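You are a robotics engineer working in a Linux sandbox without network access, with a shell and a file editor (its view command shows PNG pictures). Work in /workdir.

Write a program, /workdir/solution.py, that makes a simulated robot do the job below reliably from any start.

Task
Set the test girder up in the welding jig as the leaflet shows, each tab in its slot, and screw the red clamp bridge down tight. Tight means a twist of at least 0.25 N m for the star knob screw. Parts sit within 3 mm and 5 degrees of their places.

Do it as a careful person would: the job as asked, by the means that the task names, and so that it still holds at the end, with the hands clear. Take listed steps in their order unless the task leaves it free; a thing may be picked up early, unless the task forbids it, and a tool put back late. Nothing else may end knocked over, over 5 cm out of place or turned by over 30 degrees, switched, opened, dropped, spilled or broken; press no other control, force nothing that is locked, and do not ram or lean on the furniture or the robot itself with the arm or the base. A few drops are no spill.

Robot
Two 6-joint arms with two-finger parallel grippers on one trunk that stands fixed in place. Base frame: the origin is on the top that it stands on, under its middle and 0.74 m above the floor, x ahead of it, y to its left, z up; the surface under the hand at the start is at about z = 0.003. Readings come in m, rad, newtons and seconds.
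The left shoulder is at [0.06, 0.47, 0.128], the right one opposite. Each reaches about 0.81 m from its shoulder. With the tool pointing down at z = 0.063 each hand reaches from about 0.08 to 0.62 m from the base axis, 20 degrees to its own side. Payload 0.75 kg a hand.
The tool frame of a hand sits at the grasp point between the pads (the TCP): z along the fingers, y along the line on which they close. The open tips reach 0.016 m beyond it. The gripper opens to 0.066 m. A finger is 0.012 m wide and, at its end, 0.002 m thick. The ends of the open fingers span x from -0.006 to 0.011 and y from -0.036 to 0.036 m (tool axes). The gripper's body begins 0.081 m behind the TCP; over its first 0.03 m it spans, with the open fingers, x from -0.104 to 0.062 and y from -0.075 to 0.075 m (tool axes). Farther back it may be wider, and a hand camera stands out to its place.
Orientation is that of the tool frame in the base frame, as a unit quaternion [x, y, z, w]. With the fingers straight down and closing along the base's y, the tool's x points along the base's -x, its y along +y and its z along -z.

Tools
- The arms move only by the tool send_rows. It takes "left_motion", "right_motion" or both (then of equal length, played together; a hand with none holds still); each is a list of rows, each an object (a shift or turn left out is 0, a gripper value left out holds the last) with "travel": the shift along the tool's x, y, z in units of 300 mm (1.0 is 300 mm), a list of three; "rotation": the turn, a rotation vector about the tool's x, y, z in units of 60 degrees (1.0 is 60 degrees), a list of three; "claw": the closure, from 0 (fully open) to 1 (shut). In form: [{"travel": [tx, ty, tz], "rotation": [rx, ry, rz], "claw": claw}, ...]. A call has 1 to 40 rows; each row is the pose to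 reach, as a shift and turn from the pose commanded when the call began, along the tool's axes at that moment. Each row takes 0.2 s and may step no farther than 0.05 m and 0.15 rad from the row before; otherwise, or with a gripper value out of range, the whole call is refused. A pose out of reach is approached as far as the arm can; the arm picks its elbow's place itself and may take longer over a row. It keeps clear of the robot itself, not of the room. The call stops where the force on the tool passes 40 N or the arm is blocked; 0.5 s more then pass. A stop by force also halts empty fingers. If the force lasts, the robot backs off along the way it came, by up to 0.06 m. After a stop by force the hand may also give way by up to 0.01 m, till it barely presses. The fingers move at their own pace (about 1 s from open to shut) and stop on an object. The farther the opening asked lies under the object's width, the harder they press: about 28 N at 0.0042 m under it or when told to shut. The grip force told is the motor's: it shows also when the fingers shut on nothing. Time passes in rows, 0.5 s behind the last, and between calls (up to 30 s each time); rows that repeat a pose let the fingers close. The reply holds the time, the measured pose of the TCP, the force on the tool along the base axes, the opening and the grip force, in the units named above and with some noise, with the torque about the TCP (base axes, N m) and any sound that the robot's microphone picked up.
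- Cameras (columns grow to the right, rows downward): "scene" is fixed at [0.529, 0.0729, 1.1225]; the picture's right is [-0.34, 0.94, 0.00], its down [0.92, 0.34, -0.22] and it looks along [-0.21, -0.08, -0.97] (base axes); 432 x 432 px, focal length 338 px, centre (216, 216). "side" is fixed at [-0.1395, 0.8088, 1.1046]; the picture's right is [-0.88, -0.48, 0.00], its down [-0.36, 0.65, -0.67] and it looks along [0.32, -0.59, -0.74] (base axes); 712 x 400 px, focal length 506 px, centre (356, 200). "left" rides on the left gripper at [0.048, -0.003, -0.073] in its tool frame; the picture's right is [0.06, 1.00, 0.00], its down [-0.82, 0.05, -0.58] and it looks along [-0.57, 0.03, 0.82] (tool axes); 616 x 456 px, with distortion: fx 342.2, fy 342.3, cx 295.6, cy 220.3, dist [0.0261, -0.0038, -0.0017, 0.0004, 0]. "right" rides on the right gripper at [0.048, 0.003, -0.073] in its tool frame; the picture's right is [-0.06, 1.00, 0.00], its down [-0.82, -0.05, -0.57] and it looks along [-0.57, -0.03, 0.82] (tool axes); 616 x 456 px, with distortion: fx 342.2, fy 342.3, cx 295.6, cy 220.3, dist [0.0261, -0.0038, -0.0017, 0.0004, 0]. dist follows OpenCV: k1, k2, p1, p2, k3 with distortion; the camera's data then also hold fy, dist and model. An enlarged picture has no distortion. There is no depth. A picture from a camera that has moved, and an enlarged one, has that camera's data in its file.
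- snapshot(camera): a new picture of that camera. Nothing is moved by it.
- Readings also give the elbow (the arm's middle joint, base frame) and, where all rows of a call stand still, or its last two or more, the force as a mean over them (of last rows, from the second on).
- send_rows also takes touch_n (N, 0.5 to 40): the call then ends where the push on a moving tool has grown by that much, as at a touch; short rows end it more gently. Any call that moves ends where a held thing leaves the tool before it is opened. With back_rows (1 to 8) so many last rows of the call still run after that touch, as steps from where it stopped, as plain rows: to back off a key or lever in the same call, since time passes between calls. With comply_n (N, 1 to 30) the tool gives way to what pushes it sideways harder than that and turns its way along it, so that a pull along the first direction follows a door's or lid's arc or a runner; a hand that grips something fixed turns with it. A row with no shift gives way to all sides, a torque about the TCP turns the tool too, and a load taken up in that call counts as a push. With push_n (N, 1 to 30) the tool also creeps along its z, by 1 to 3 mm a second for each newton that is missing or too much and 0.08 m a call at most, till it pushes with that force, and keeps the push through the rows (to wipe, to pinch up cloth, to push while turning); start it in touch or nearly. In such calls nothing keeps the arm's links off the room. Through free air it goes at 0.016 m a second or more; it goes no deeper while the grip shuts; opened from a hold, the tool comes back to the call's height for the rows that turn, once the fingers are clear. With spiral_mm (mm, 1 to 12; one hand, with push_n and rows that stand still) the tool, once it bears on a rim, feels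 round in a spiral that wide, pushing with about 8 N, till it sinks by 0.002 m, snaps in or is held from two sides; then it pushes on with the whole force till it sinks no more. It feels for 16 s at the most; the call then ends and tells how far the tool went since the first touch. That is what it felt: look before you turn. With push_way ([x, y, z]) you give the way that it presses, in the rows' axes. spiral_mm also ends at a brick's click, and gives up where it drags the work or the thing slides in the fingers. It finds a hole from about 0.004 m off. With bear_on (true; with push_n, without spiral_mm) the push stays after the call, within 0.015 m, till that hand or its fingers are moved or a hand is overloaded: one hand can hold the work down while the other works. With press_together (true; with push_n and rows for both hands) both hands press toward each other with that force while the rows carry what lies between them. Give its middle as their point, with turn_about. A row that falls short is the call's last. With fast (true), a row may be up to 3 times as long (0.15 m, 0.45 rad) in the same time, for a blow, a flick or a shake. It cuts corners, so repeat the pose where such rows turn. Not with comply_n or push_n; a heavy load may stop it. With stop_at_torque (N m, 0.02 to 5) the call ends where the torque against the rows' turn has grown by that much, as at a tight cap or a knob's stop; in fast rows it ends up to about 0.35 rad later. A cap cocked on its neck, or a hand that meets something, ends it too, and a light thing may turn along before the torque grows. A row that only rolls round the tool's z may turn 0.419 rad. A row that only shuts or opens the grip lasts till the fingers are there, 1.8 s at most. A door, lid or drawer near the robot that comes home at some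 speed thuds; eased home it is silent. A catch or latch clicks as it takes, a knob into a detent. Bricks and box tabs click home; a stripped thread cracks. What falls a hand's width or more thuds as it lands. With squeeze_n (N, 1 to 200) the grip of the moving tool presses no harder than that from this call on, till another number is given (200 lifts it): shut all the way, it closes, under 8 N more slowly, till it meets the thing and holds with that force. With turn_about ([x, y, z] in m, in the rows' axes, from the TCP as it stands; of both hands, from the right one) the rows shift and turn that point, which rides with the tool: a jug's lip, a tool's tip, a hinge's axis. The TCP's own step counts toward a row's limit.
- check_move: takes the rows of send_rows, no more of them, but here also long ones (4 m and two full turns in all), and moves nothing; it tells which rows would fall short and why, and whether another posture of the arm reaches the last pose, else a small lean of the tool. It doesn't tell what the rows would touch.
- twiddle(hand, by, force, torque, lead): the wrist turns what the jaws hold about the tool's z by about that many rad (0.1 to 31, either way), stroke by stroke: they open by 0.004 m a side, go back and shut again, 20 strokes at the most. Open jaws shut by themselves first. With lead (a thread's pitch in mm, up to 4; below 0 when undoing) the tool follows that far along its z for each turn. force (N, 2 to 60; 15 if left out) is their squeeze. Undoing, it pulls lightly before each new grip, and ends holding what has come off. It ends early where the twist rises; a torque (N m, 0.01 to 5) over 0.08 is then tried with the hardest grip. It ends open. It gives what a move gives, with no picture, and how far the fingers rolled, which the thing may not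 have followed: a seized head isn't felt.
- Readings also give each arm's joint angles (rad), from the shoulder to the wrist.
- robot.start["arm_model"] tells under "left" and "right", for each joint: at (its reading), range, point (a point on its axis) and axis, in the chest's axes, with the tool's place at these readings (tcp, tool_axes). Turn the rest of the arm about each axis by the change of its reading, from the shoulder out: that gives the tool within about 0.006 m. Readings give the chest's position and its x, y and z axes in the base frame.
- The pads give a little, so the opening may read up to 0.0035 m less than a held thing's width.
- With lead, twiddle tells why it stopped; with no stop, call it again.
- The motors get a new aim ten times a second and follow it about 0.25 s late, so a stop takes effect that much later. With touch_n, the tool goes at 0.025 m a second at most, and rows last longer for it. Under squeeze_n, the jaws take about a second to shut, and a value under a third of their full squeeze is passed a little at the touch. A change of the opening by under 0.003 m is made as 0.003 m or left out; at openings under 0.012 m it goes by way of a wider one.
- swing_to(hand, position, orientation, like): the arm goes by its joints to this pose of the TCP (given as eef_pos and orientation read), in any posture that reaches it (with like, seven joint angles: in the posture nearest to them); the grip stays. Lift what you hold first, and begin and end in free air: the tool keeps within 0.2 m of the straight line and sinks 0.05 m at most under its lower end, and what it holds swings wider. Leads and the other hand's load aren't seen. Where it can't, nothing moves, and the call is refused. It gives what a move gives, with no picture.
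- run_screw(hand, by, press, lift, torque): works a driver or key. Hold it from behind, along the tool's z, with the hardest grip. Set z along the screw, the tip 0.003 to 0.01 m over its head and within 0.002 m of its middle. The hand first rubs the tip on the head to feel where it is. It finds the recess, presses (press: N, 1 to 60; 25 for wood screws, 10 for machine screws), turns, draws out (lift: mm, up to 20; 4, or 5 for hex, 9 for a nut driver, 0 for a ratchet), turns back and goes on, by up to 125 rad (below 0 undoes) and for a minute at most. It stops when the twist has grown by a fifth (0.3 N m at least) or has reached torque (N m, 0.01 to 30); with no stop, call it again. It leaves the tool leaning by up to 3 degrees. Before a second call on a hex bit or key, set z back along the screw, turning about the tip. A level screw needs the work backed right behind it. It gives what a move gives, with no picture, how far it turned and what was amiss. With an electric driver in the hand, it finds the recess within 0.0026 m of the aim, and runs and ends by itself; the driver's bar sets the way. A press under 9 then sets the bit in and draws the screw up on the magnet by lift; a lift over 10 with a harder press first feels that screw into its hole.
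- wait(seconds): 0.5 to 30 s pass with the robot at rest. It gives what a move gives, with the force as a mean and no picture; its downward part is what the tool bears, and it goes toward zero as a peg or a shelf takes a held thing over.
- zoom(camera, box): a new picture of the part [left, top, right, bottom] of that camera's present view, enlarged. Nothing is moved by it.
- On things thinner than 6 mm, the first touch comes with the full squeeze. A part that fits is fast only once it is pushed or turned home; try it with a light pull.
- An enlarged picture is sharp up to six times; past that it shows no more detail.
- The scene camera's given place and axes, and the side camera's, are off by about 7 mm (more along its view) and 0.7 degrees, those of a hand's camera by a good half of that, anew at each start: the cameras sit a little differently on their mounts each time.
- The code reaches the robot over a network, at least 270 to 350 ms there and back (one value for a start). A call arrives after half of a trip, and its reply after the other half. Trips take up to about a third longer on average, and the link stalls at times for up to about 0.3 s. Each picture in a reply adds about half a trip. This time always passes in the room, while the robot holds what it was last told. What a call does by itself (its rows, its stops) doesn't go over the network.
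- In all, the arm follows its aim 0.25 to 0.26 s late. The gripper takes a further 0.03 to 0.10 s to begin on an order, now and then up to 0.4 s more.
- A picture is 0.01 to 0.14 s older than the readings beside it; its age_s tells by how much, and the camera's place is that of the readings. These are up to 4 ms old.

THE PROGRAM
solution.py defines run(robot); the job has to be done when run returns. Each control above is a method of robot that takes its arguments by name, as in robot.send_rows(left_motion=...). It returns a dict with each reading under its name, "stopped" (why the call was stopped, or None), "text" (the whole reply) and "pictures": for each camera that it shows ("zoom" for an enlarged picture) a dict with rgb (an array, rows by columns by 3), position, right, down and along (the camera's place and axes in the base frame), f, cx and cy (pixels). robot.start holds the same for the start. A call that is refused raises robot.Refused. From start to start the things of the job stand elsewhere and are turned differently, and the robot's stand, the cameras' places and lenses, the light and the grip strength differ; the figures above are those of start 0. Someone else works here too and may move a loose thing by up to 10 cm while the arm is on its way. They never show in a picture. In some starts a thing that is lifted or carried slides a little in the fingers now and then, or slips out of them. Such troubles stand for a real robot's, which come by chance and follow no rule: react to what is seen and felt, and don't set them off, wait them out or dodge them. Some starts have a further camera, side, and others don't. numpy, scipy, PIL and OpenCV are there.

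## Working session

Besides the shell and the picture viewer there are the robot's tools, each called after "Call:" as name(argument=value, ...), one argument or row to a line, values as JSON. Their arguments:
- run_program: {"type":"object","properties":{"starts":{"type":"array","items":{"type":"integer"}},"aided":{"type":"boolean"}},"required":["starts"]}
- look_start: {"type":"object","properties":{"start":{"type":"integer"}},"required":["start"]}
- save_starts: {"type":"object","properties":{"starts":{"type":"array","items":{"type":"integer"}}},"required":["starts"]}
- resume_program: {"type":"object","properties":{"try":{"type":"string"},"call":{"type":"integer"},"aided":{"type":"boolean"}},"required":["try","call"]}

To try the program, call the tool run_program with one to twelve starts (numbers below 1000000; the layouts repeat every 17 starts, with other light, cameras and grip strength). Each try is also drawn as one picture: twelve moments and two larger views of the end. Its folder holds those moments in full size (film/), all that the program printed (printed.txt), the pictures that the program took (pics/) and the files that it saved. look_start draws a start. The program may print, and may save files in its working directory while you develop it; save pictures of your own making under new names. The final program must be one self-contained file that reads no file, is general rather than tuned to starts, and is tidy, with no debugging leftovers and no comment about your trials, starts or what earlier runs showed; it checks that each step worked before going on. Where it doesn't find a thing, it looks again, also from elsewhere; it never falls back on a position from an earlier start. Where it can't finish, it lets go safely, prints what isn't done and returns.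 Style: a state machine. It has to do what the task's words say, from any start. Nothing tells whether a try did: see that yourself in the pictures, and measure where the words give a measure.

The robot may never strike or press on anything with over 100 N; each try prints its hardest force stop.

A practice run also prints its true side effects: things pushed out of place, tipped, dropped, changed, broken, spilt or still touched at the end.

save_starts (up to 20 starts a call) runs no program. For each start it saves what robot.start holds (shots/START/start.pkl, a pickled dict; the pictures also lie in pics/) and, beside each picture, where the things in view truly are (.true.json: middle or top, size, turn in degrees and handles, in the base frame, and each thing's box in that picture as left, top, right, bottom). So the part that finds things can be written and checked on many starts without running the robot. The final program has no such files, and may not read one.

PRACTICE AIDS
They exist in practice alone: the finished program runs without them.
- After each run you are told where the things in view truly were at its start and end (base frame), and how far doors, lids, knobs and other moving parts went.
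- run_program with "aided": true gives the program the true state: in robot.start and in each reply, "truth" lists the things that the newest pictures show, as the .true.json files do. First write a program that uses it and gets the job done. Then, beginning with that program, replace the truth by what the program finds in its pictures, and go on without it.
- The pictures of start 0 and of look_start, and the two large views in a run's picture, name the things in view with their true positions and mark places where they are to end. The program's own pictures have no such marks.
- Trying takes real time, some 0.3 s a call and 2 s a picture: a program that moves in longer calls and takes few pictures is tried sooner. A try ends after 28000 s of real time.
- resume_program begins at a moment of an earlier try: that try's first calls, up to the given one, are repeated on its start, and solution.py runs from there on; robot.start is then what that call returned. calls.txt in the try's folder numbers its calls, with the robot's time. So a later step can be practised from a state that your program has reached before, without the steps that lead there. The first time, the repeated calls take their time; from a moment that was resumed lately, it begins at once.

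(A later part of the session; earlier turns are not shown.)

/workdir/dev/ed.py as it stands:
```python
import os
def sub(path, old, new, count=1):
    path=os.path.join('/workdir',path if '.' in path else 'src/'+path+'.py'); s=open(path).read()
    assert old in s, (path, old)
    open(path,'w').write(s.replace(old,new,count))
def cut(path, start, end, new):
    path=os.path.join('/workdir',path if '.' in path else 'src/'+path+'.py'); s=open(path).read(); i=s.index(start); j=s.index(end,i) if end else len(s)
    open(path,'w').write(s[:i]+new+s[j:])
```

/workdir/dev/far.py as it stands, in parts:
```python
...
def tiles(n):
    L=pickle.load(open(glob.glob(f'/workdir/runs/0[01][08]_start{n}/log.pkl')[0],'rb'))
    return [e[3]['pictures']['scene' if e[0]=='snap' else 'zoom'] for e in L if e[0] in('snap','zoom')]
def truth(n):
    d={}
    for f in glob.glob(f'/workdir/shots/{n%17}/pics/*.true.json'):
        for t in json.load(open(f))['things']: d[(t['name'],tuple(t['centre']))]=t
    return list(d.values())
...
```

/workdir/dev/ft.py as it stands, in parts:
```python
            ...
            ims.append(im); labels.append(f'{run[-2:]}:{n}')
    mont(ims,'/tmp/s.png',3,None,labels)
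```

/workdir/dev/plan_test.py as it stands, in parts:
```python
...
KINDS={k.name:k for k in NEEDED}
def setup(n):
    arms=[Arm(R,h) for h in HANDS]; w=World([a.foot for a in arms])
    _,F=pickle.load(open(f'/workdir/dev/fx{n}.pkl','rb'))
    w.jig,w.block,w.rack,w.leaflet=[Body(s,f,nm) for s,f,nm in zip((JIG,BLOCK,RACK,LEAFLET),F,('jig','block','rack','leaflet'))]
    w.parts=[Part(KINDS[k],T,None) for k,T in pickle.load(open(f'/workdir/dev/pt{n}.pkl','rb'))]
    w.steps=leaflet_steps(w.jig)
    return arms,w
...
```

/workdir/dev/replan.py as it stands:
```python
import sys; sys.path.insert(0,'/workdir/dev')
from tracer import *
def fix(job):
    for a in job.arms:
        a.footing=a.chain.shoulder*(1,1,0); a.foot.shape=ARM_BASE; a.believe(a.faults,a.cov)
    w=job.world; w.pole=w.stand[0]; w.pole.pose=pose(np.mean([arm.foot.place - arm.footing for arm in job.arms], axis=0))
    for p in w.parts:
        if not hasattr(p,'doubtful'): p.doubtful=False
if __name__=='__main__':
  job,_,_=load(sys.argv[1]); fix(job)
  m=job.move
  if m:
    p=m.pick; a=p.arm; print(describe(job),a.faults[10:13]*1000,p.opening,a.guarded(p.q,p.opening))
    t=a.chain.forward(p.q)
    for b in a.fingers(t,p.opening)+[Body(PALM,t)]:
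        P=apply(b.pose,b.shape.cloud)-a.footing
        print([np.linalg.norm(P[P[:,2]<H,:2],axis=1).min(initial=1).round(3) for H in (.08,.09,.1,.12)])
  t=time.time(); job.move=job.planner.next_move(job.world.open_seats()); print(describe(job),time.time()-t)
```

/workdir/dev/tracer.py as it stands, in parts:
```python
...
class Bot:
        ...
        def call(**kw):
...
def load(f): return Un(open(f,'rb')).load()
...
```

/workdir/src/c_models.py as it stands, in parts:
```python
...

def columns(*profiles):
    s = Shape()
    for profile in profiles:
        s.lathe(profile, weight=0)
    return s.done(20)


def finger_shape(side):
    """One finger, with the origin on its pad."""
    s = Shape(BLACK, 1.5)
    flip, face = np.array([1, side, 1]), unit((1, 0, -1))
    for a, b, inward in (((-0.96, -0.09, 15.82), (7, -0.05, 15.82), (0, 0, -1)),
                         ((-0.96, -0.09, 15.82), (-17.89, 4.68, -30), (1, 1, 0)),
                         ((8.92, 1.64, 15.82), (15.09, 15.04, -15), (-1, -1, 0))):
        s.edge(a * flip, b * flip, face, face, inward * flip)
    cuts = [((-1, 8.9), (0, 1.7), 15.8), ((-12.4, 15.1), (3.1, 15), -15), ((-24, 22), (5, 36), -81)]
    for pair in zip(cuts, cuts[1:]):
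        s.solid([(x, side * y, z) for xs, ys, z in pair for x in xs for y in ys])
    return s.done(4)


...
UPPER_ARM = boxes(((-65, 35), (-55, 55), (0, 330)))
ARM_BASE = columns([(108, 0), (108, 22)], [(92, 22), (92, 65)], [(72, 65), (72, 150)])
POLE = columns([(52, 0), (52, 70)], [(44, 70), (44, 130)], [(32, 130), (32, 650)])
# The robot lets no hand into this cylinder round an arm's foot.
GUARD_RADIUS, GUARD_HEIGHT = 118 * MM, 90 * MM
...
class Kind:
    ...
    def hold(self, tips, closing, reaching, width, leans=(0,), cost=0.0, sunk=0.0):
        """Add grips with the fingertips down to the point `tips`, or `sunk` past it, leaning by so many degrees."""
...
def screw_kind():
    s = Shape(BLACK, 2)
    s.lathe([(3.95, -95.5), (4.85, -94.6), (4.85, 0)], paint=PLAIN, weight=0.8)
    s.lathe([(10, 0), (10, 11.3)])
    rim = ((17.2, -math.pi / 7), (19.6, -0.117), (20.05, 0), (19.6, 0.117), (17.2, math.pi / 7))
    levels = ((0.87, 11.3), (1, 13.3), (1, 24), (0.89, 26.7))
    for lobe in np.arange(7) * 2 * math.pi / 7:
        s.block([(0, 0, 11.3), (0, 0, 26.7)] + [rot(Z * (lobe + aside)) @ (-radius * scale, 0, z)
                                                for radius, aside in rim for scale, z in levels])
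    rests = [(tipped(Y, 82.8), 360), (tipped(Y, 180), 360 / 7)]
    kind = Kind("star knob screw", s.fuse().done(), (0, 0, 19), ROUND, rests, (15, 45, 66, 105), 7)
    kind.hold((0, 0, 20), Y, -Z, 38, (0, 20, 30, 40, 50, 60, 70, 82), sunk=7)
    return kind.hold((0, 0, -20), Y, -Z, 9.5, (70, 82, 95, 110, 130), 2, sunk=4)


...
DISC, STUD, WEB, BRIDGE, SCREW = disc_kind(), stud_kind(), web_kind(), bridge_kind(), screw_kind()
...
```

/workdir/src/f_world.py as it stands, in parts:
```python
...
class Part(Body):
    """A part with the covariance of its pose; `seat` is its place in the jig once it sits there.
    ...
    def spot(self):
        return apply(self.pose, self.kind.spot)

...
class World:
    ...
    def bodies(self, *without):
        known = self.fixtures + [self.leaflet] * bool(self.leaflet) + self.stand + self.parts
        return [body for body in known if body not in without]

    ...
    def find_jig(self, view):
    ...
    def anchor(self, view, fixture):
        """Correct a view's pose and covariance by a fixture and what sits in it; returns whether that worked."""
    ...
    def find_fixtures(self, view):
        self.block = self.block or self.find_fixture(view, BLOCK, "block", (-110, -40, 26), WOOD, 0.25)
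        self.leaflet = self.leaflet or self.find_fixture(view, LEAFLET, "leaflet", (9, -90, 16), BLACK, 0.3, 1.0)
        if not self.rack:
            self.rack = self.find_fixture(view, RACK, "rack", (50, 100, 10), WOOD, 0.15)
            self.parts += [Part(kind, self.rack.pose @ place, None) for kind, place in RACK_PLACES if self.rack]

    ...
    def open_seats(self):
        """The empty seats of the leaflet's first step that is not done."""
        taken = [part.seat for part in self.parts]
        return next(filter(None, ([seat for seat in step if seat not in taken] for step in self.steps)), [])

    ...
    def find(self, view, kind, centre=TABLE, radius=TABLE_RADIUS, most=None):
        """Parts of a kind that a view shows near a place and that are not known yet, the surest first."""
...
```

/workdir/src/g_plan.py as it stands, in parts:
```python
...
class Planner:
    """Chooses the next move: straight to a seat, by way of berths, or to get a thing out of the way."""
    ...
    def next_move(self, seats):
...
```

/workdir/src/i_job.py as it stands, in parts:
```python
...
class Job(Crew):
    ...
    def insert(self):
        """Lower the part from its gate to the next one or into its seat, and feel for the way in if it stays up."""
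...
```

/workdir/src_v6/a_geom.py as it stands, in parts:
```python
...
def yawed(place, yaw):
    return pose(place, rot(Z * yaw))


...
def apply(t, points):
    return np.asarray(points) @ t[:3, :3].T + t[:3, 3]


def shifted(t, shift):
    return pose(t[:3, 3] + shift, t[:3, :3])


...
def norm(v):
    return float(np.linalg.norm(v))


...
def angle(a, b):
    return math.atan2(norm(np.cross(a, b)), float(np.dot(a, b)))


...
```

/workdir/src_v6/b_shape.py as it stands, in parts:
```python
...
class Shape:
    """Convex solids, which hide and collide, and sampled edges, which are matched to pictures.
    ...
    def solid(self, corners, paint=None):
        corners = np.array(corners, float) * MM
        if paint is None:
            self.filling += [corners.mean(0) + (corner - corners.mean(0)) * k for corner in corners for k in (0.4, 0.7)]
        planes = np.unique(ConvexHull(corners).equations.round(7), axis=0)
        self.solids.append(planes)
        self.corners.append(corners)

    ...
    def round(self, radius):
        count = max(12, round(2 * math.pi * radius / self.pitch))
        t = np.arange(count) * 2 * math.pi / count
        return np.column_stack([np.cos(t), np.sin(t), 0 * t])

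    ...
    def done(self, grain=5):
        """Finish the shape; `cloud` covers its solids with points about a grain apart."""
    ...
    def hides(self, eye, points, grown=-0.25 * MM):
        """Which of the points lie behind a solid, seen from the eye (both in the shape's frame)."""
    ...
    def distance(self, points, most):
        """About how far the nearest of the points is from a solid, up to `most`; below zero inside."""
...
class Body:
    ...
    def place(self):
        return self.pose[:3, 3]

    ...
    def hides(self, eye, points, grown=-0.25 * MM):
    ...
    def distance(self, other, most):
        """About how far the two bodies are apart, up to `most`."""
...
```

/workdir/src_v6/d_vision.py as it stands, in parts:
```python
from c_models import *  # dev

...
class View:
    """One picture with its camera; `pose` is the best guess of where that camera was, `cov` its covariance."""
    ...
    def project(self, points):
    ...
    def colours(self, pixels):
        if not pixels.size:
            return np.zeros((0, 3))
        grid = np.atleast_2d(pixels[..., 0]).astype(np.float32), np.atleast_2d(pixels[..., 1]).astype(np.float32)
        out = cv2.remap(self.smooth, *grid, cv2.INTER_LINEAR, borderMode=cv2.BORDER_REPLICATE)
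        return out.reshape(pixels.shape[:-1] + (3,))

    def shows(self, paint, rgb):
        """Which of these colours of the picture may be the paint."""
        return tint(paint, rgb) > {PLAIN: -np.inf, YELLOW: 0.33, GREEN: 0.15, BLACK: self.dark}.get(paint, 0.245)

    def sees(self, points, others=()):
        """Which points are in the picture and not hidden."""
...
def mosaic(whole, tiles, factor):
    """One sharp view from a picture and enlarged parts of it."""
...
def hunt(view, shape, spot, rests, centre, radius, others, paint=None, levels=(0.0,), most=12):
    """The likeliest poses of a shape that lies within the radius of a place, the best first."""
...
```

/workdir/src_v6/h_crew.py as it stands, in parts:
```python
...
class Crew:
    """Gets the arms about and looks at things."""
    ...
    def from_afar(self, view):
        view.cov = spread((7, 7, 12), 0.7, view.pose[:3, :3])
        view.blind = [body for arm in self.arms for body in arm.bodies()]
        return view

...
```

View /workdir/dev/im32.png

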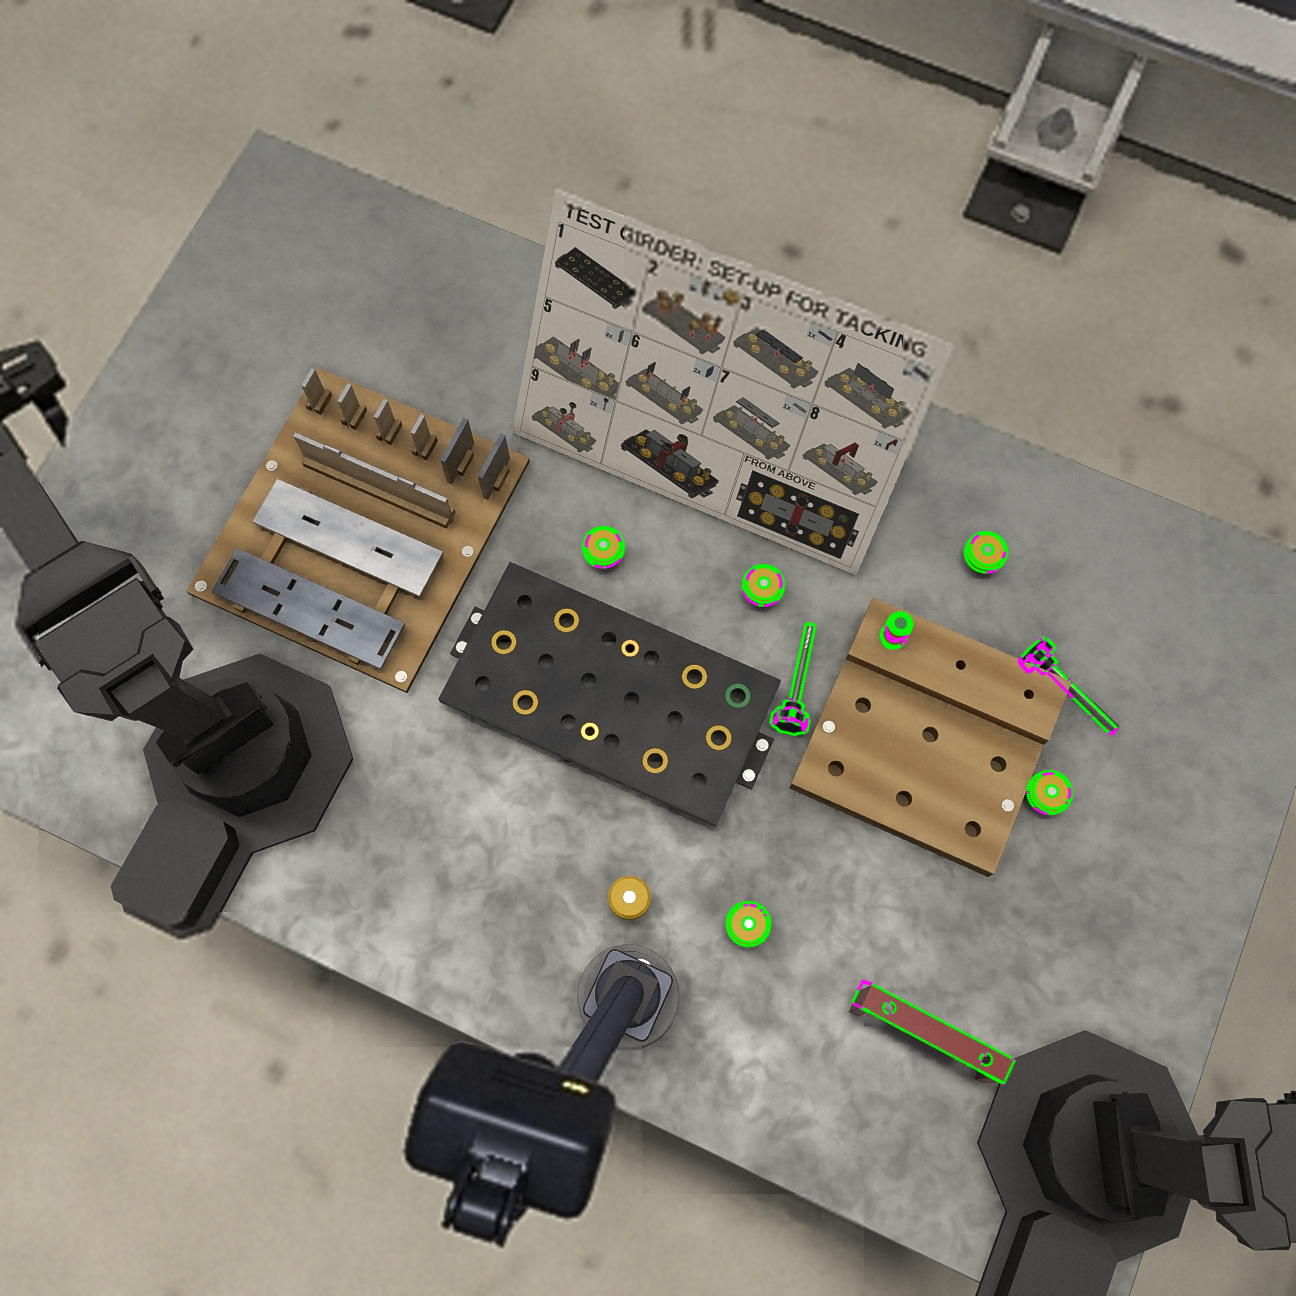

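```bash
cd /workdir; cat > /tmp/e.py <<'E'
import sys; sys.path.insert(0,'/workdir/dev')
from ed import *
sub('c_models','''    return kind.hold((0, 0, -20), Y, -Z, 9.5, (70, 82, 95, 110, 130), 2, sunk=4)
''','''    for z in (-45, -70):
        kind.hold((0, 0, z), Y, -Z, 9.5, (82, 110), -z / 12, sunk=4)
    return kind.hold((0, 0, -20), Y, -Z, 9.5, (70, 82, 95, 110, 130), 2, sunk=4)
''')
E
python /tmp/e.py; cat dev/far.py; cd dev; python far.py 32 & python far.py 27; wait; python plan_test.py 32 27 | sed -E 's/ (disc|stud|stif|plat|web):[LR]0\.[0-9]\[[^]]*\]//g'
```

```text
"""far.py [starts]: the survey from the scene mosaic, against the truth"""
import os,sys; os.environ['OMP_NUM_THREADS']=os.environ['OPENBLAS_NUM_THREADS']='1'
sys.path[:0]=[os.environ.get('SRC','/workdir/src')]
import h_crew; from h_crew import *
import pickle,glob,json,time
cv2.setNumThreads(1)
sys.path.append('/workdir/dev'); from util import draw
np.set_printoptions(precision=2,suppress=True,linewidth=170)
class R: start=pickle.load(open('/workdir/shots/3/start.pkl','rb'))
def tiles(n):
    L=pickle.load(open(glob.glob(f'/workdir/runs/0[01][08]_start{n}/log.pkl')[0],'rb'))
    return [e[3]['pictures']['scene' if e[0]=='snap' else 'zoom'] for e in L if e[0] in('snap','zoom')]
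def truth(n):
    d={}
    for f in glob.glob(f'/workdir/shots/{n%17}/pics/*.true.json'):
        for t in json.load(open(f))['things']: d[(t['name'],tuple(t['centre']))]=t
    return list(d.values())
for n in map(int,sys.argv[1:]):
    T=tiles(n); c=Crew(R)
    for a in c.arms: a.q=a.rest
    v=c.from_afar(mosaic(T[0],T[1:],3)); w=c.world; t=time.process_time()
    w.find_jig(v); w.anchor(v,w.jig); w.find_fixtures(v); t1=time.process_time()-t; w.find_missing(v); out=[]
    for k,word in((BRIDGE,'bridge'),(STUD,'stud'),(DISC,'disc'),(SCREW,None)):
        s=[]
        for p in w.parts:
            if p.kind is not k: continue
            tilt=np.degrees(angle(p.pose[:3,2],Z))
            if word:
                tr=min([u for u in truth(n) if word in u['name']] or [dict(centre=np.zeros(3),tilt=0)],key=lambda u:norm(p.middle-u['centre'])); e=norm((p.middle-tr['centre'])[:2])*1000
                s.append('%d'%(p.merit*100)+('!%dmm'%e if e>20 else '')+('!t%d/%d'%(tilt,tr['tilt']) if abs(tilt-tr['tilt'])>20 else ''))
            else: s.append('%d(%d,%d,%d t%d)'%(p.merit*100,*(p.spot*1000),tilt))
        out.append(' '.join(s+['-']*w.missing(k)))
    print('L%d'%(n%17),''.join('BRL'[i] if b else '-' for i,b in enumerate((w.block,w.rack,w.leaflet))),'%d+%ds'%(t1,time.process_time()-t-t1),' | '.join(out),flush=True)
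    cv2.imwrite(f'/workdir/dev/im{n}.png',draw(v,w.parts[9:],scale=1))
    pickle.dump((v.pose,[b and b.pose for b in (w.jig,w.block,w.rack,w.leaflet)]),open(f'/workdir/dev/fx{n}.pkl','wb'))
    pickle.dump([(p.name,p.pose) for p in w.parts],open(f'/workdir/dev/pt{n}.pkl','wb'))
L15 BRL 2+12s 87!286mm | 71 | 90 85 82 79 75 - | 82(311,-29,19 t83) 72(488,-239,21 t81)
L10 BRL 2+13s 95!462mm | 69 | 89 87 85 85 72 - | 81(439,-321,20 t82) 81(488,-137,19 t84)
32 L15 32 disc:R1.0[20,20|9,9] disc:R1.2[26,29|9,9] flan:L4.7[40,40|2,5] flan:L0.3[0,0|5,5] brid>block:R14.7[30,29|9,9](5s) brid:L1.5[40,40|9,9] scre>block:R11.2[19,70|5,9](11s) scre:R1.8[50,50|9,9] scre>table:R15.1[21,0|9,9](10s) scre:R2.2[22,59|9,9]
27 L10 16 disc:L1.0[29,29|9,9] disc:R1.3[18,40|9,9] flan:L2.3[29,29|5,5] flan:L0.3[0,0|5,5] brid>block:R7.6[0,0|9,9] brid:L1.4[40,40|9,9] scre:R2.4[28,59|9,9] scre>block:R10.9[24,70|9,9](10s) scre:R1.9[50,50|9,9]
```

```bash
cd /workdir; sed -n '/^def hunt/,/^def [a-z_]*(/p' src/d_vision.py; sed -n '/^def credit/,/^def [a-z_]*(/p' src/d_vision.py; cat > /tmp/t5.py <<'E'
import sys; n=int(sys.argv[1]); sys.argv=sys.argv[:1]; sys.path.insert(0,'/workdir/dev')
from far import *
T=tiles(n); c=Crew(R)
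for a in c.arms: a.q=a.rest
v=c.from_afar(mosaic(T[0],T[1:],3)); w=c.world
w.find_jig(v); w.anchor(v,w.jig); w.find_fixtures(v)
print([(t['name'],t['centre']) for t in truth(n) if 'disc' in t['name']])
G=hunt(v,DISC.shape,DISC.spot,DISC.rests,TABLE,TABLE_RADIUS,w.bodies(),levels=(0,),most=27)
for g in G: print((apply(g,DISC.spot)*1000).round(),g[2,2].round(1),end='; ')
P=w.find(v,DISC,most=8); print(); print([(round(p.merit,2),(p.spot*1000).round()) for p in P])
E
python /tmp/t5.py 32;  python /tmp/t5.py 27 | sed -n '1p;$p'
```

```text
def hunt(view, shape, spot, rests, centre, radius, others, paint=None, levels=(0.0,), most=12):
    """The likeliest poses of a shape that lies within the radius of a place, the best first."""
    step = float(np.clip(shape.radius / 38, 2 * MM, 4.5 * MM))
    distance = norm(view.eye - centre)
    chart = Chart(view, distance / view.focal[0] / step)
    paints = sorted(set(shape.samples[:, 15]) | {PLAIN} | {flank[4] for flank in shape.flanks})
    maps = np.array([chart.layers(p) for p in paints])
    strides = np.array(maps.strides)
    allowed = cv2.dilate(view.shows(shape.paint if paint is None else paint, chart.rgb).astype(np.uint8), np.ones((3, 3)))
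    pixels = (np.argwhere(allowed)[:, ::-1] + 0.5) / chart.shrink - 0.5
    found = []
    for (rest, period), level in itertools.product(rests if len(pixels) else (), levels):
        places = view.on_level(pixels, level + apply(rest, spot)[2])
        places = places[(np.linalg.norm((places - centre)[:, :2], axis=1) < radius) & (np.abs(places[:, 0] - 0.33) < 0.45)]
        places = places[view.sees(places, others)]
        hull = apply(rest, shape.hull)
        stride = min(20 * DEG, 3.5 * step / np.linalg.norm(hull[:, :2], axis=1).max())
        turned = np.array([yawed(Z * level, yaw) @ rest for yaw in np.arange(0, max(period, 1e-3), stride)])
        side = distance * min(1 / 9, 3 * step / np.ptp(hull[:, 2]))
        patches = np.unique(np.floor(places[:, :2] / side), axis=0, return_inverse=True)[1].ravel()
        for patch in range(patches.max() + 1 if len(places) else 0):
            group = places[patches == patch]
            middle = group.mean(0)
            poses = pose(middle * (1, 1, 0)) @ turned
            rows = sketches(view, shape, poses).reshape(-1, 12)
            where, normal, weight, _ = drawn(view, rows)
            reach = np.rint((where - view.project(middle)) * chart.shrink).clip(1 - chart.RIM, chart.RIM - 1)
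            way = np.rint(bearing(normal) * 8 / math.pi) % 16
            offsets = np.column_stack([np.searchsorted(paints, rows[:, 9]), way, reach[:, ::-1]]) @ strides
            cells = (chart.cells(view.project(group)) + chart.RIM) @ strides[:1:-1]
            borne = maps.ravel()[cells[:, None] + offsets.astype(int).reshape(len(poses), 1, -1)]
            score = overall(borne, weight.reshape(len(poses), -1), rows[:, 9].reshape(len(poses), -1)) / 255
            for _ in range(2):
                leader = score.max(0).argmax()
                for k in np.argsort(-score.max(1))[:8]:
                    found.append((score[k].max(), shifted(poses[k], group[score[k].argmax()] - middle)))
                score[:, np.linalg.norm(group - group[leader], axis=1) < 25 * MM] = 0
    kept = []
    for score, guess in sorted(found, key=lambda entry: -entry[0]):
        if len(kept) == most or score < 0.05:
            break
        place = apply(guess, spot)
        near = [k for k in kept if norm((apply(k, spot) - place)[:2]) < max(20 * MM, shape.radius / 5)]
        if len(near) < 3 and all(np.abs(k[:3, :3] - guess[:3, :3]).max() > 0.3 for k in near):
            kept.append(guess)
    return kept


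def explained(view, bodies):
def credit(view, body, others, taken):
    """How well a view bears a body out, from 0 to 1, by its colour and by edges that are not taken by others."""
    edges = Edges([view], [body], others)
    if len(edges.points) < 8:
        return 0.0
    edges.search(3)
    borne = edges.match(np.zeros(len(edges.points)), 1.2)[0]
    weight = edges.weight * np.where(np.isnan(taken[tuple(np.rint(edges.pixels).astype(int).T[::-1])]), 1, 0.1)
    whole = drawn(view, edge_rows(view, [body]))[2].sum()
    merit = overall(borne[None], weight, edges.paint)[0] * min(1.0, weight.sum() / (0.45 * whole))
    filling = apply(body.pose, body.shape.filling)
    colours = view.colours(view.project(filling[view.sees(filling, others)]))
    if body.shape.paint != PLAIN:
        return merit * min(1.0, view.shows(body.shape.paint, colours).mean() / 0.6) if colours.size else 0
    doubled = np.exp(2j * bearing(edges.normal))
    crosswise = weight * ((doubled / (weight @ doubled)).real < 0)
    return min(merit, 1.3 * (crosswise @ borne) / (crosswise.sum() + 1))


def ring_pairs(view, jig=None):
[('yellow stop disc', [0.089, 0.04, 0.017]), ('yellow stop disc', [0.454, 0.05, 0.017]), ('yellow stop disc', [0.115, -0.079, 0.017]), ('yellow stop disc', [0.369, -0.31, 0.017]), ('yellow stop disc', [0.422, 0.225, 0.017]), ('yellow stop disc', [0.591, -0.156, 0.017])]
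[ 574. -149.   27.] 1.0; [401. 232.  27.] 1.0; [ 351. -302.   27.] 1.0; [ 583. -151.    7.] -1.0; [ 357. -305.    7.] -1.0; [408. 236.   7.] -1.0; [441.  57.   7.] -1.0; [434.  58.  27.] 1.0; [ 576. -150.   21.] 0.6; [403. 233.  21.] 0.6; [ 353. -303.   21.] 0.6; [437.  58.  21.] 0.6; [ 96. -72.   7.] -1.0; [-116.   10.   21.] 0.0; [ 94. -76.  27.] 1.0; [ 93. -75.  21.] 0.6; [-115.   21.   21.] 0.0; [ 336. -309.   21.] 0.0; [-115.   17.   21.] 0.0; [426.  71.  21.] 0.0; [ 351. -285.   21.] 0.0; [387. 236.  21.] 0.0; [402. 214.  21.] 0.0; [ 564. -135.   21.] 0.0; [ 563. -163.   21.] 0.0; [426.  41.  21.] 0.0; [ 566. -132.   21.] 0.0; 
[(np.float64(0.91), array([ 98., -74.,  27.])), (np.float64(0.86), array([ 574., -149.,   27.])), (np.float64(0.83), array([ 353., -303.,   27.])), (np.float64(0.79), array([403., 232.,  27.])), (np.float64(0.76), array([437.,  56.,  27.]))]
[('yellow stop disc', [0.132, -0.052, 0.017]), ('yellow stop disc', [0.382, -0.031, 0.017]), ('yellow stop disc', [0.249, -0.182, 0.015]), ('yellow stop disc', [0.669, -0.154, 0.017]), ('yellow stop disc', [0.273, -0.038, 0.017]), ('yellow stop disc', [0.165, -0.264, 0.017])]
[(np.float64(0.9), array([ 152., -251.,   27.])), (np.float64(0.88), array([120., -38.,  27.])), (np.float64(0.86), array([369., -18.,  27.])), (np.float64(0.85), array([261., -24.,  27.])), (np.float64(0.73), array([ 228., -168.,   21.]))]
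```

```bash
cd /workdir; cat >> /tmp/t5.py <<'E'
p=np.array([[.069,.047,.027]]); px=v.project(p); print(px, v.sees(p,w.bodies()), v.sees(p,[]), [b.name for b in w.bodies() if b.hides(v.eye,p)[0]])
cols=v.colours(px+np.array([[10,0],[-10,0],[0,10],[0,-10]])); print(cols, v.shows(YELLOW,cols))
px=v.project(np.array([[.098,-.074,.027]])); cols=v.colours(px+np.array([[10,0],[-10,0],[0,10],[0,-10]])); print(cols, v.shows(YELLOW,cols))
E
python /tmp/t5.py 32 | tail -11; grep -n "def shows" -A16 src/d_vision.py;  grep -n "def sees" -A12 src/d_vision.py
```

```text
[ 574. -149.   27.] 1.0; [401. 232.  27.] 1.0; [ 351. -302.   27.] 1.0; [ 583. -151.    7.] -1.0; [ 357. -305.    7.] -1.0; [408. 236.   7.] -1.0; [441.  57.   7.] -1.0; [434.  58.  27.] 1.0; [ 576. -150.   21.] 0.6; [403. 233.  21.] 0.6; [ 353. -303.   21.] 0.6; [437.  58.  21.] 0.6; [ 96. -72.   7.] -1.0; [-116.   10.   21.] 0.0; [ 94. -76.  27.] 1.0; [ 93. -75.  21.] 0.6; [-115.   21.   21.] 0.0; [ 336. -309.   21.] 0.0; [-115.   17.   21.] 0.0; [426.  71.  21.] 0.0; [ 351. -285.   21.] 0.0; [387. 236.  21.] 0.0; [402. 214.  21.] 0.0; [ 564. -135.   21.] 0.0; [ 563. -163.   21.] 0.0; [426.  41.  21.] 0.0; [ 566. -132.   21.] 0.0; 
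[(np.float64(0.91), array([ 98., -74.,  27.])), (np.float64(0.86), array([ 574., -149.,   27.])), (np.float64(0.83), array([ 353., -303.,   27.])), (np.float64(0.79), array([403., 232.,  27.])), (np.float64(0.76), array([437.,  56.,  27.]))]
[[626.31 898.72]] [False] [ True] ['']
[[205.33 170.71  86.15]
 [209.03 171.97  69.91]
 [205.68 169.45  67.69]
 [204.12 169.27  79.5 ]] [ True  True  True  True]
[[207.46 170.85  73.67]
 [208.16 171.34  71.88]
 [207.87 171.2   71.53]
 [205.55 169.29  73.59]] [ True  True  True  True]
81:    def shows(self, paint, rgb):
82-        """Which of these colours of the picture may be the paint."""
83-        return tint(paint, rgb) > {PLAIN: -np.inf, YELLOW: 0.33, GREEN: 0.15, BLACK: self.dark}.get(paint, 0.245)
84-
85-    def sees(self, points, others=()):
86-        """Which points are in the picture and not hidden."""
87-        seen = self.inside(self.project(points))
88-        for bodies, grown in ((self.blind, 1.5 * MM), (others, -0.25 * MM)):
89-            for body in bodies:
90-                seen[seen] = ~body.hides(self.eye, points[seen], grown)
91-        return seen
92-
93-
94-def mosaic(whole, tiles, factor):
95-    """One sharp view from a picture and enlarged parts of it."""
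96-    lens = np.array([[whole["f"], 0, whole["cx"]], [0, whole.get("fy", whole["f"]), whole["cy"]], [0, 0, 1]])
97-    flat = cv2.undistort(whole["rgb"], lens, np.array(whole.get("dist", np.zeros(5)), float))
85:    def sees(self, points, others=()):
86-        """Which points are in the picture and not hidden."""
87-        seen = self.inside(self.project(points))
88-        for bodies, grown in ((self.blind, 1.5 * MM), (others, -0.25 * MM)):
89-            for body in bodies:
90-                seen[seen] = ~body.hides(self.eye, points[seen], grown)
91-        return seen
92-
93-
94-def mosaic(whole, tiles, factor):
95-    """One sharp view from a picture and enlarged parts of it."""
96-    lens = np.array([[whole["f"], 0, whole["cx"]], [0, whole.get("fy", whole["f"]), whole["cy"]], [0, 0, 1]])
97-    flat = cv2.undistort(whole["rgb"], lens, np.array(whole.get("dist", np.zeros(5)), float))
```

```bash
cd /workdir; cat >> /tmp/t5.py <<'E'
print(v.eye,[(i,b.place) for i,b in enumerate(w.bodies()) if b.hides(v.eye,p)[0]], [ (np.linalg.norm(c[:,:2],axis=1).max(),c[:,2].min(),c[:,2].max()) for c in POLE.corners])
E
python /tmp/t5.py 32 | tail -1; grep -n "def lathe" -A22 src/b_shape.py;  grep -n "def solid" -A10 src/b_shape.py
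```

```text
[-0.09 -0.05  1.47] [(4, array([0., 0., 0.]))] [(np.float64(0.052000000000000005), np.float64(0.0), np.float64(0.07)), (np.float64(0.044000000000000004), np.float64(0.07), np.float64(0.13)), (np.float64(0.032), np.float64(0.13), np.float64(0.65))]
73:    def lathe(self, profile, at=(0, 0), paint=None, weight=1.0):
74-        """A convex turned piece from (radius, z) pairs that run upward."""
75-        base = np.array([at[0], at[1], 0.0])
76-        t = np.arange(12) * math.pi / 6
77-        self.solid([base + (r * math.cos(a), r * math.sin(a), z) for r, z in profile for a in t], paint)
78-        if not weight:
79-            return
80-        slopes = [(0, -1)] + [unit((b[1] - a[1], a[0] - b[0])) for a, b in zip(profile, profile[1:])] + [(0, 1)]
81-        for (radius, z), below, above in zip(profile, slopes, slopes[1:]):
82-            out = self.round(radius)
83-            a, b = out * below[0] + Z * below[1], out * above[0] + Z * above[1]
84-            self.add(base + out * radius + Z * z, np.cross(Z, out), a, b, -units(a + b), paint, weight)
85-        for (r0, z0), (r1, z1) in zip(profile, profile[1:]):
86-            if r0 == r1:
87-                look = (self.paint if paint is None else paint, weight, self.pitch * MM)
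88-                self.flanks.append((base * MM, r0 * MM, z0 * MM, z1 * MM, *look))
89-
90-    def done(self, grain=5):
91-        """Finish the shape; `cloud` covers its solids with points about a grain apart."""
92-        cloud = []
93-        for corners in self.corners:
94-            for a, b, c in corners[ConvexHull(corners).simplices]:
95-                n = int(max(norm(b - a), norm(c - b), norm(a - c)) / (grain * MM)) + 1
18:    def solid(self, corners, paint=None):
19-        corners = np.array(corners, float) * MM
20-        if paint is None:
21-            self.filling += [corners.mean(0) + (corner - corners.mean(0)) * k for corner in corners for k in (0.4, 0.7)]
22-        planes = np.unique(ConvexHull(corners).equations.round(7), axis=0)
23-        self.solids.append(planes)
24-        self.corners.append(corners)
25-
26-    def add(self, points, tangent, face_a, face_b, inward, paint, weight):
27-        paint = self.paint if paint is None else paint
28-        parts = np.broadcast_arrays(np.array(points) * MM, tangent, face_a, face_b, inward)
```

```bash
cd /workdir; cat > /tmp/t6.py <<'E'
import sys,glob,pickle; sys.path[:0]=['/workdir/src']
from h_crew import *
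out=[]
for n in (0,15,3,5,8,12):
    s=pickle.load(open(f'/workdir/shots/{n}/start.pkl','rb'))
    for cam in ('scene','side'):
        if cam not in s['pictures']: continue
        v=View(s['pictures'][cam]); v.pose=v.given
        im=s['pictures'][cam]['rgb'][:,:,::-1].copy(); k=3; im=cv2.resize(im,None,fx=k,fy=k,interpolation=cv2.INTER_CUBIC)
        c=v.project(np.array([[-.03,0,.3]]))[0]*k
        for x,col in ((0,(0,0,255)),(-.1,(0,255,0))):
            for z in np.arange(0,.81,.1):
                p=(v.project(np.array([[x,0,z]]))[0]+.5)*k; cv2.circle(im,tuple(int(a) for a in p),3,col,-1)
        im=cv2.copyMakeBorder(im,600,600,600,600,0); x,y=np.clip(c.astype(int)+600,250,np.array(im.shape[1::-1])-250)
        t=im[y-250:y+250,x-250:x+250].copy(); cv2.putText(t,'%d %s %s'%(n,cam,v.eye.round(2)),(5,20),0,.6,(0,255,255),2); out.append(t)
out=out[:8]; out+= [out[0]*0]*(8-len(out))
cv2.imwrite('/tmp/s.png',np.vstack([np.hstack(out[:4]),np.hstack(out[4:])]))
E
python /tmp/t6.py
```

```text
(no output)
```

View /tmp/s.png

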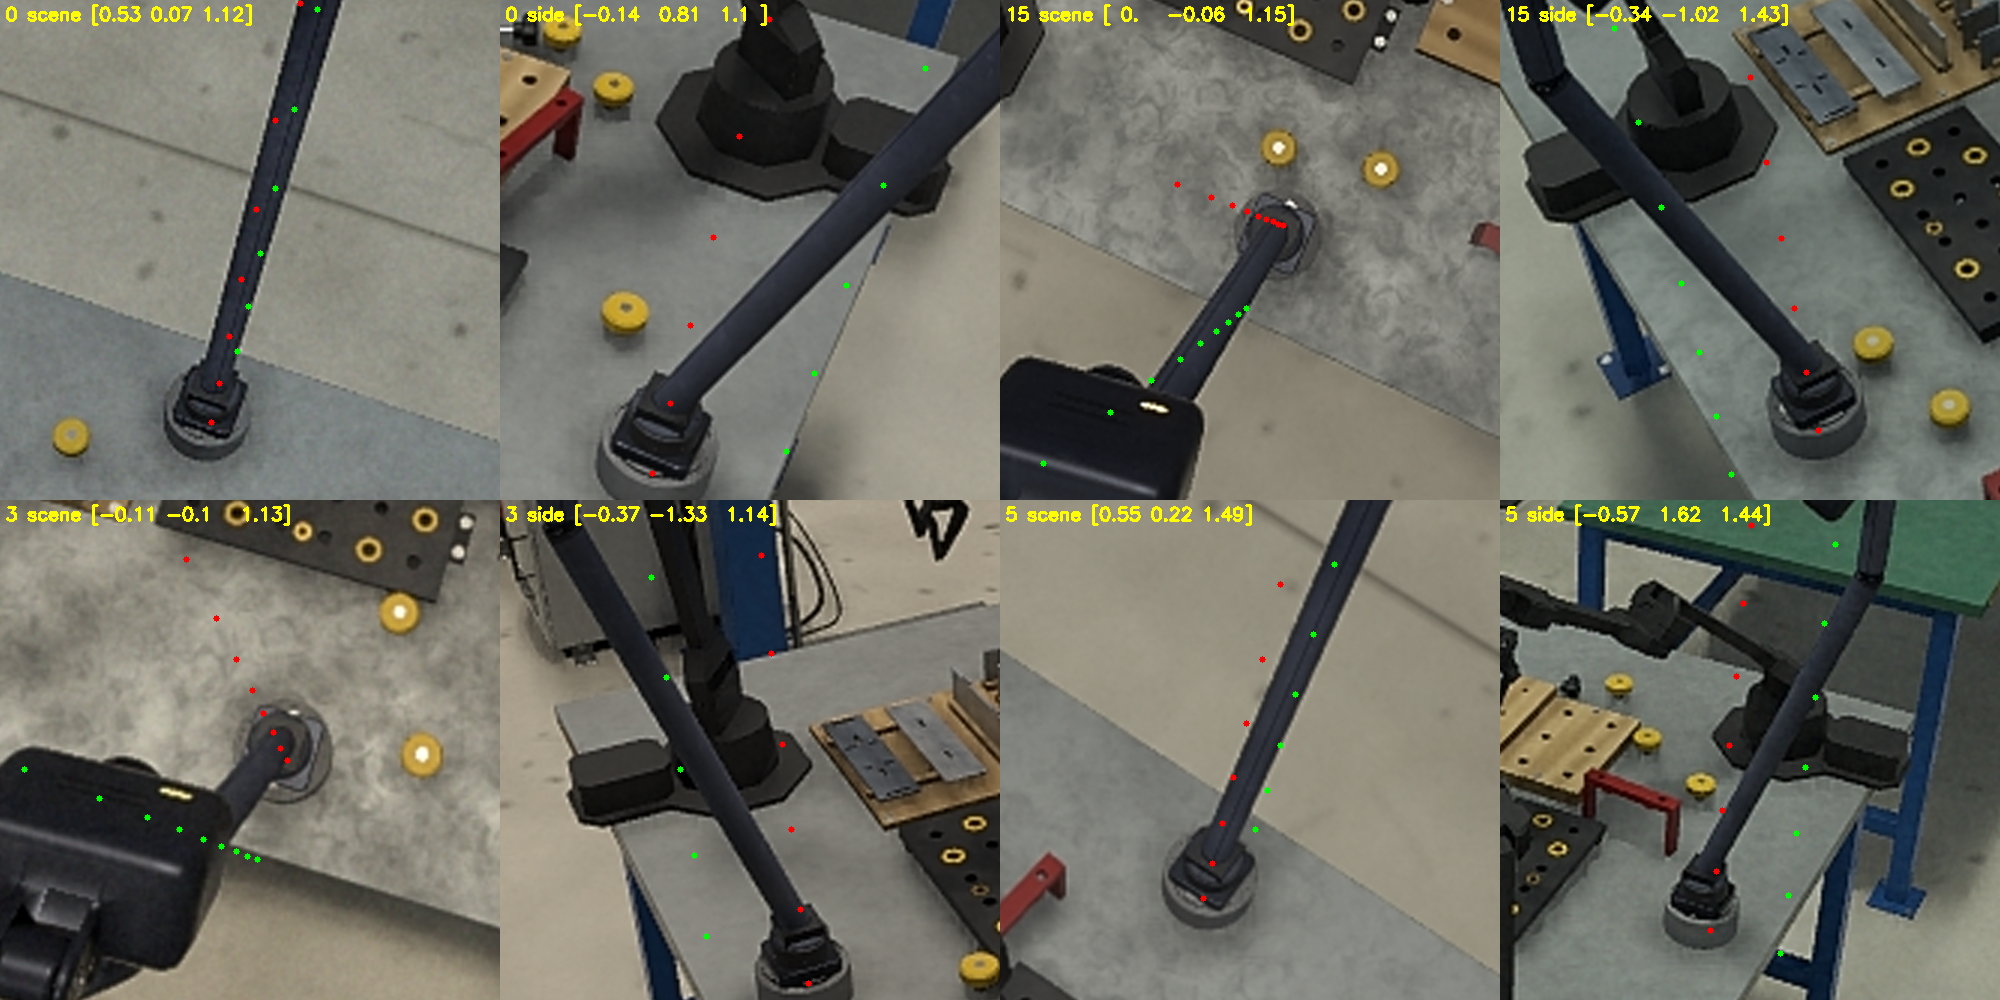

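```bash
cd /workdir; cat > /tmp/e.py <<'E'
import sys; sys.path.insert(0,'/workdir/dev')
from ed import *
cut('c_models','def columns(','def finger_shape','''def columns(*spans):
    """Round columns, each by its radius and the (x, z) of its two ends."""
    s = Shape()
    for radius, *ends in spans:
        s.solid([rot(Z * k * 30 * DEG) @ X * radius + (x, 0, z) for x, z in ends for k in range(12)])
    return s.done(20)


''')
cut('c_models','ARM_BASE = ','# The robot lets','''ARM_BASE = columns((108, (0, 0), (0, 22)), (85, (0, 22), (0, 75)), (72, (0, 75), (0, 150)))
POLE = columns((50, (0, 0), (0, 60)), (34, (0, 60), (0, 100)), (24, (0, 100), (-165, 530)), (50, (-165, 530), (-130, 750)))
''')
E
python /tmp/e.py; cd dev; python replan.py ../runs/023_start85/ck/0282_search.pkl;  python far.py 32 27 & python far.py 17 20; wait; python plan_test.py 32 20 | sed -E 's/ (disc|stud|stif|plat|web):[LR]0\.[0-9]\[[^]]*\]//g'
```

```text
 10.058305501937866
L15 BRL 2+12s 87!286mm | 71 | 90 89 85 82 79 75 | 82(311,-29,19 t83) 72(488,-239,21 t81)
L0 BRL 2+14s 93!366mm | 72 | 94 92 91 90 89 86 | 70(336,-240,45 t68) 70(344,-486,19 t82)
L10 BRL 2+12s 95!462mm | 69 | 89 87 85 85 72 - | 81(439,-321,20 t82) 81(488,-137,19 t84)
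L3 BRL 2+13s 83!348mm!t89/0 | 70!24mm | 89!25mm 89!24mm 88!24mm 86!20mm 86!23mm 85!21mm | 72(382,-481,19 t83) 67(186,-325,23 t80)
32 L15 34 disc:R1.0[20,20|9,9] disc:R1.2[26,29|9,9] disc:L1.7[35,40|9,9] flan:L4.7[40,40|2,5] flan:L0.3[0,0|5,5] brid>block:R14.7[30,29|9,9](6s) brid:L1.5[40,40|9,9] scre>block:R11.2[19,70|5,9](11s) scre:R1.8[50,50|9,9] scre>table:R15.1[21,0|9,9](10s) scre:R2.2[22,59|9,9]
20 L3 20 disc:R1.1[18,29|9,9] disc:R4.5[42,50|9,9] flan:L0.3[0,0|5,5] flan:L0.4[0,0|5,5] brid>block:R18.7[13,90|4,9](5s) brid:R1.5[10,10|9,9] scre:R2.2[37,50|9,9] scre>block:R7.7[11,70|9,9](10s) scre:R0.5[20,20|9,9]
```

```bash
cd /workdir/dev; python whyck.py ../runs/023_start85/ck/0282_search.pkl; cat > drop_test.py <<'E'
"""drop_test.py N kindname count: plans for parts dropped at random places"""
from plan_test import *
n=int(sys.argv[1]); kind=KINDS[sys.argv[2]]; rng=np.random.default_rng(1)
for ri,(rest,_) in enumerate(kind.rests):
  if abs(rest[2,2]-1)<1e-3 and kind.shape.paint==PLAIN and 'flange' not in kind.name: continue
  res=[]
  for it in range(int(sys.argv[3])):
    arms,w=setup(n); P=Planner(w,arms)
    while True:
        seats=w.open_seats(); ps=[p for p in w.parts if p.kind is seats[0].kind and not p.seat]
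        if seats[0].kind is kind and len(seats)==1: break
        if not ps: ps=[Part(seats[0].kind,seats[0].pose,None)]; w.parts+=ps
        ps[0].pose=seats[0].pose; ps[0].seat=seats[0]
    p=ps[0]
    while True:
        p.pose=yawed((rng.uniform(.1,.48),w.jig.place[1]+rng.uniform(-.35,.35),0),rng.uniform(0,7))@rest
        p.pose=shifted(p.pose,Z*.001)
        if min(p.distance(b,.01) for b in w.bodies(p))>.003: break
    g=min(p.distance(b,.099) for b in w.bodies(p)); s='(%d,%d g%d)'%(*(p.spot[:2]*1000),g*1000); t=time.time()
    for k in range(5):
        m=P.next_move(seats)
        if not m: s+='NO'; break
        s+=m.pick.arm.hand[0].upper()+'%.0f'%m.cost; m.part.pose=m.seat.pose
        if m.seat in seats: break
        m.part.seat=None
    res.append(s+'/%ds'%(time.time()-t))
  print(kind.name,'tilt',round(np.degrees(angle(rest[:3,2],Z))),*res,flush=True)
E
(python drop_test.py 19 "stop disc" 5; python drop_test.py 19 web 5;  python drop_test.py 19 "top flange" 5) > /tmp/a.txt & (python drop_test.py 19 "stiffener" 5; python drop_test.py 19 "end plate" 5; python drop_test.py 19 "brass stud" 5; python drop_test.py 19 "clamp bridge" 4) > /tmp/b.txt; wait; cat /tmp/a.txt /tmp/b.txt
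```

```text
pole [-24.07   8.46   0.  ]
stop disc [ 47.5 -21.3  21.3] [ 47.8 -20.9  28.3] tilt 175.905852857598 bottom 12.974959223586376 pole 7.827083633948649
[60, 50, 40, 30, 20, 10, 0, 10, 20, 30, 40, 50, 60, 180, 150, 130, 110, 90, 75, 75, 90, 110, 130, 150, 180]
    ('l', 'arm_fits:146 vet:124') [15, 16, 21, 22]
    ('l', 'vet:124') [17, 20]
    ('r', 'arm_fits:146 vet:124') [14, 15, 16, 20, 21, 22]
    ('r', 'vet:124') [17, 20]
stop disc tilt 0 (460,-92 g42)R0/0s (414,-24 g18)R0/0s (110,216 g69)L1/0s (177,-127 g6)R0/0s (465,196 g20)L1/0s
stop disc tilt 54 (205,-198 g17)R0/0s (115,58 g59)L11R1/6s (123,137 g58)L1/0s (156,262 g23)L1/0s (204,-306 g34)R1/0s
stop disc tilt 90 (181,136 g6)R6/14s (439,-15 g43)R3/0s (109,160 g81)L7R0/13s (193,226 g4)L7R0/11s (162,-48 g20)L10R1/9s
stop disc tilt 180 (102,-127 g81)NO/81s (140,131 g42)L19R3/7s (429,131 g32)NO/73s (478,-141 g12)NO/82s (127,-130 g54)NO/86s
web tilt 90 (156,262 g8)NO/3s (102,-127 g5)NO/0s (127,-130 g6)NO/0s (438,-17 g7)NO/0s (107,-109 g11)NO/0s
top flange tilt 0 (110,216 g9)L1/0s (115,58 g40)NO/0s (123,137 g16)L1/0s (109,160 g46)NO/0s (102,-127 g26)NO/0s
stiffener tilt 90 (460,-92 g35)NO/38s (414,-24 g8)R21L10L0/12s (110,216 g49)NO/22s (465,196 g8)L8L20L11L0/24s (205,-198 g30)NO/42s
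end plate tilt 90 (460,-92 g21)R28L17L6/7s (110,216 g39)L16L6/4s (205,-198 g14)R2R2R2R2R2/17s (115,58 g41)NO/0s (123,137 g36)L15L6/4s
brass stud tilt 0 (460,-92 g44)R0/0s (414,-24 g26)R0/0s (110,216 g78)L1/0s (177,-127 g14)R0/0s (465,196 g27)L1/0s
brass stud tilt 92 (115,58 g34)L14R3/6s (123,137 g63)L7/10s (156,262 g31)L4/0s (204,-306 g32)R11R0/10s (181,136 g9)L13L3/12s
brass stud tilt 180 (439,-15 g50)NO/38s (109,160 g79)L18R3/9s (162,-48 g28)R20L4/9s (102,-127 g90)NO/50s (140,131 g50)L18R3/11s
clamp bridge tilt 0 (110,216 g17)L1/0s (177,-127 g37)R2/0s (465,196 g5)L0/0s (115,58 g8)L1/0s
clamp bridge tilt 90 (172,-254 g10)R13R2/13s (109,160 g19)NO/13s (102,-127 g25)R15R2/14s (127,-130 g12)R13R2/7s
clamp bridge tilt 180 (141,-169 g50)NO/4s (466,-30 g5)NO/0s (171,-36 g17)NO/0s (128,362 g5)NO/2s
```

```bash
cd /workdir; for d in runs/*; do [ -f $d/log.txt ] || continue; g=$(grep -c "== carry" $d/log.txt); n=$(grep -c "call.*left the tool" $d/log.txt); m=$(grep -c "no longer where" $d/log.txt); [ $g -gt 0 ] && echo "$d carries $g drops $n moved $m: $(grep -B12 "call.*left the tool" $d/log.txt | grep -o "== [a-z_]*\|call.*left the tool;" | cut -c1-42 | grep -B1 call | tr '\n' ' ' | sed 's/call send_rows {} stopped in//g')"; done; grep -h HOLD runs/02[123]_start*/log.txt | awk '{gsub(/[][°]/," "); s=sqrt($4^2+$5^2+$6^2); a=sqrt($7^2+$8^2+$9^2); if (s>3||a>4) print}' | head -20
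```

```text
runs/011_start19 carries 2 drops 0 moved 0: 
runs/015_start36 carries 14 drops 0 moved 0: 
runs/015_start39 carries 2 drops 1 moved 0: == carry  row 8 (left h 
runs/015_start41 carries 15 drops 1 moved 0: == carry  row 7 (left h 
runs/015_start47 carries 12 drops 0 moved 0: 
runs/017_start53 carries 8 drops 0 moved 2: 
runs/017_start56 carries 9 drops 0 moved 1: 
runs/017_start58 carries 18 drops 0 moved 1: 
runs/017_start64 carries 11 drops 3 moved 1: == carry  row 5 (right  == grasp  row 5 (right  == carry  row 15 (left  
runs/019_start58 carries 2 drops 0 moved 0: 
runs/021_start58 carries 2 drops 0 moved 0: 
runs/022_start68 carries 5 drops 0 moved 0: 
runs/022_start69 carries 3 drops 0 moved 0: 
runs/022_start70 carries 19 drops 0 moved 0: 
runs/022_start71 carries 21 drops 1 moved 0: == grasp  row 5 (right  
runs/023_start85 carries 6 drops 2 moved 1: == grasp  row 5 (right  == carry  row 4 (left h 
runs/023_start86 carries 8 drops 0 moved 0: 
runs/023_start89 carries 13 drops 0 moved 0: 
runs/023_start93 carries 7 drops 0 moved 0: 
 818   315   HOLD  -1.   0.1  3.2    0.5 -0.3  0.5  
 723  2961   HOLD  -3.4  0.9  4.8   0.2 1.1 0.1  
```

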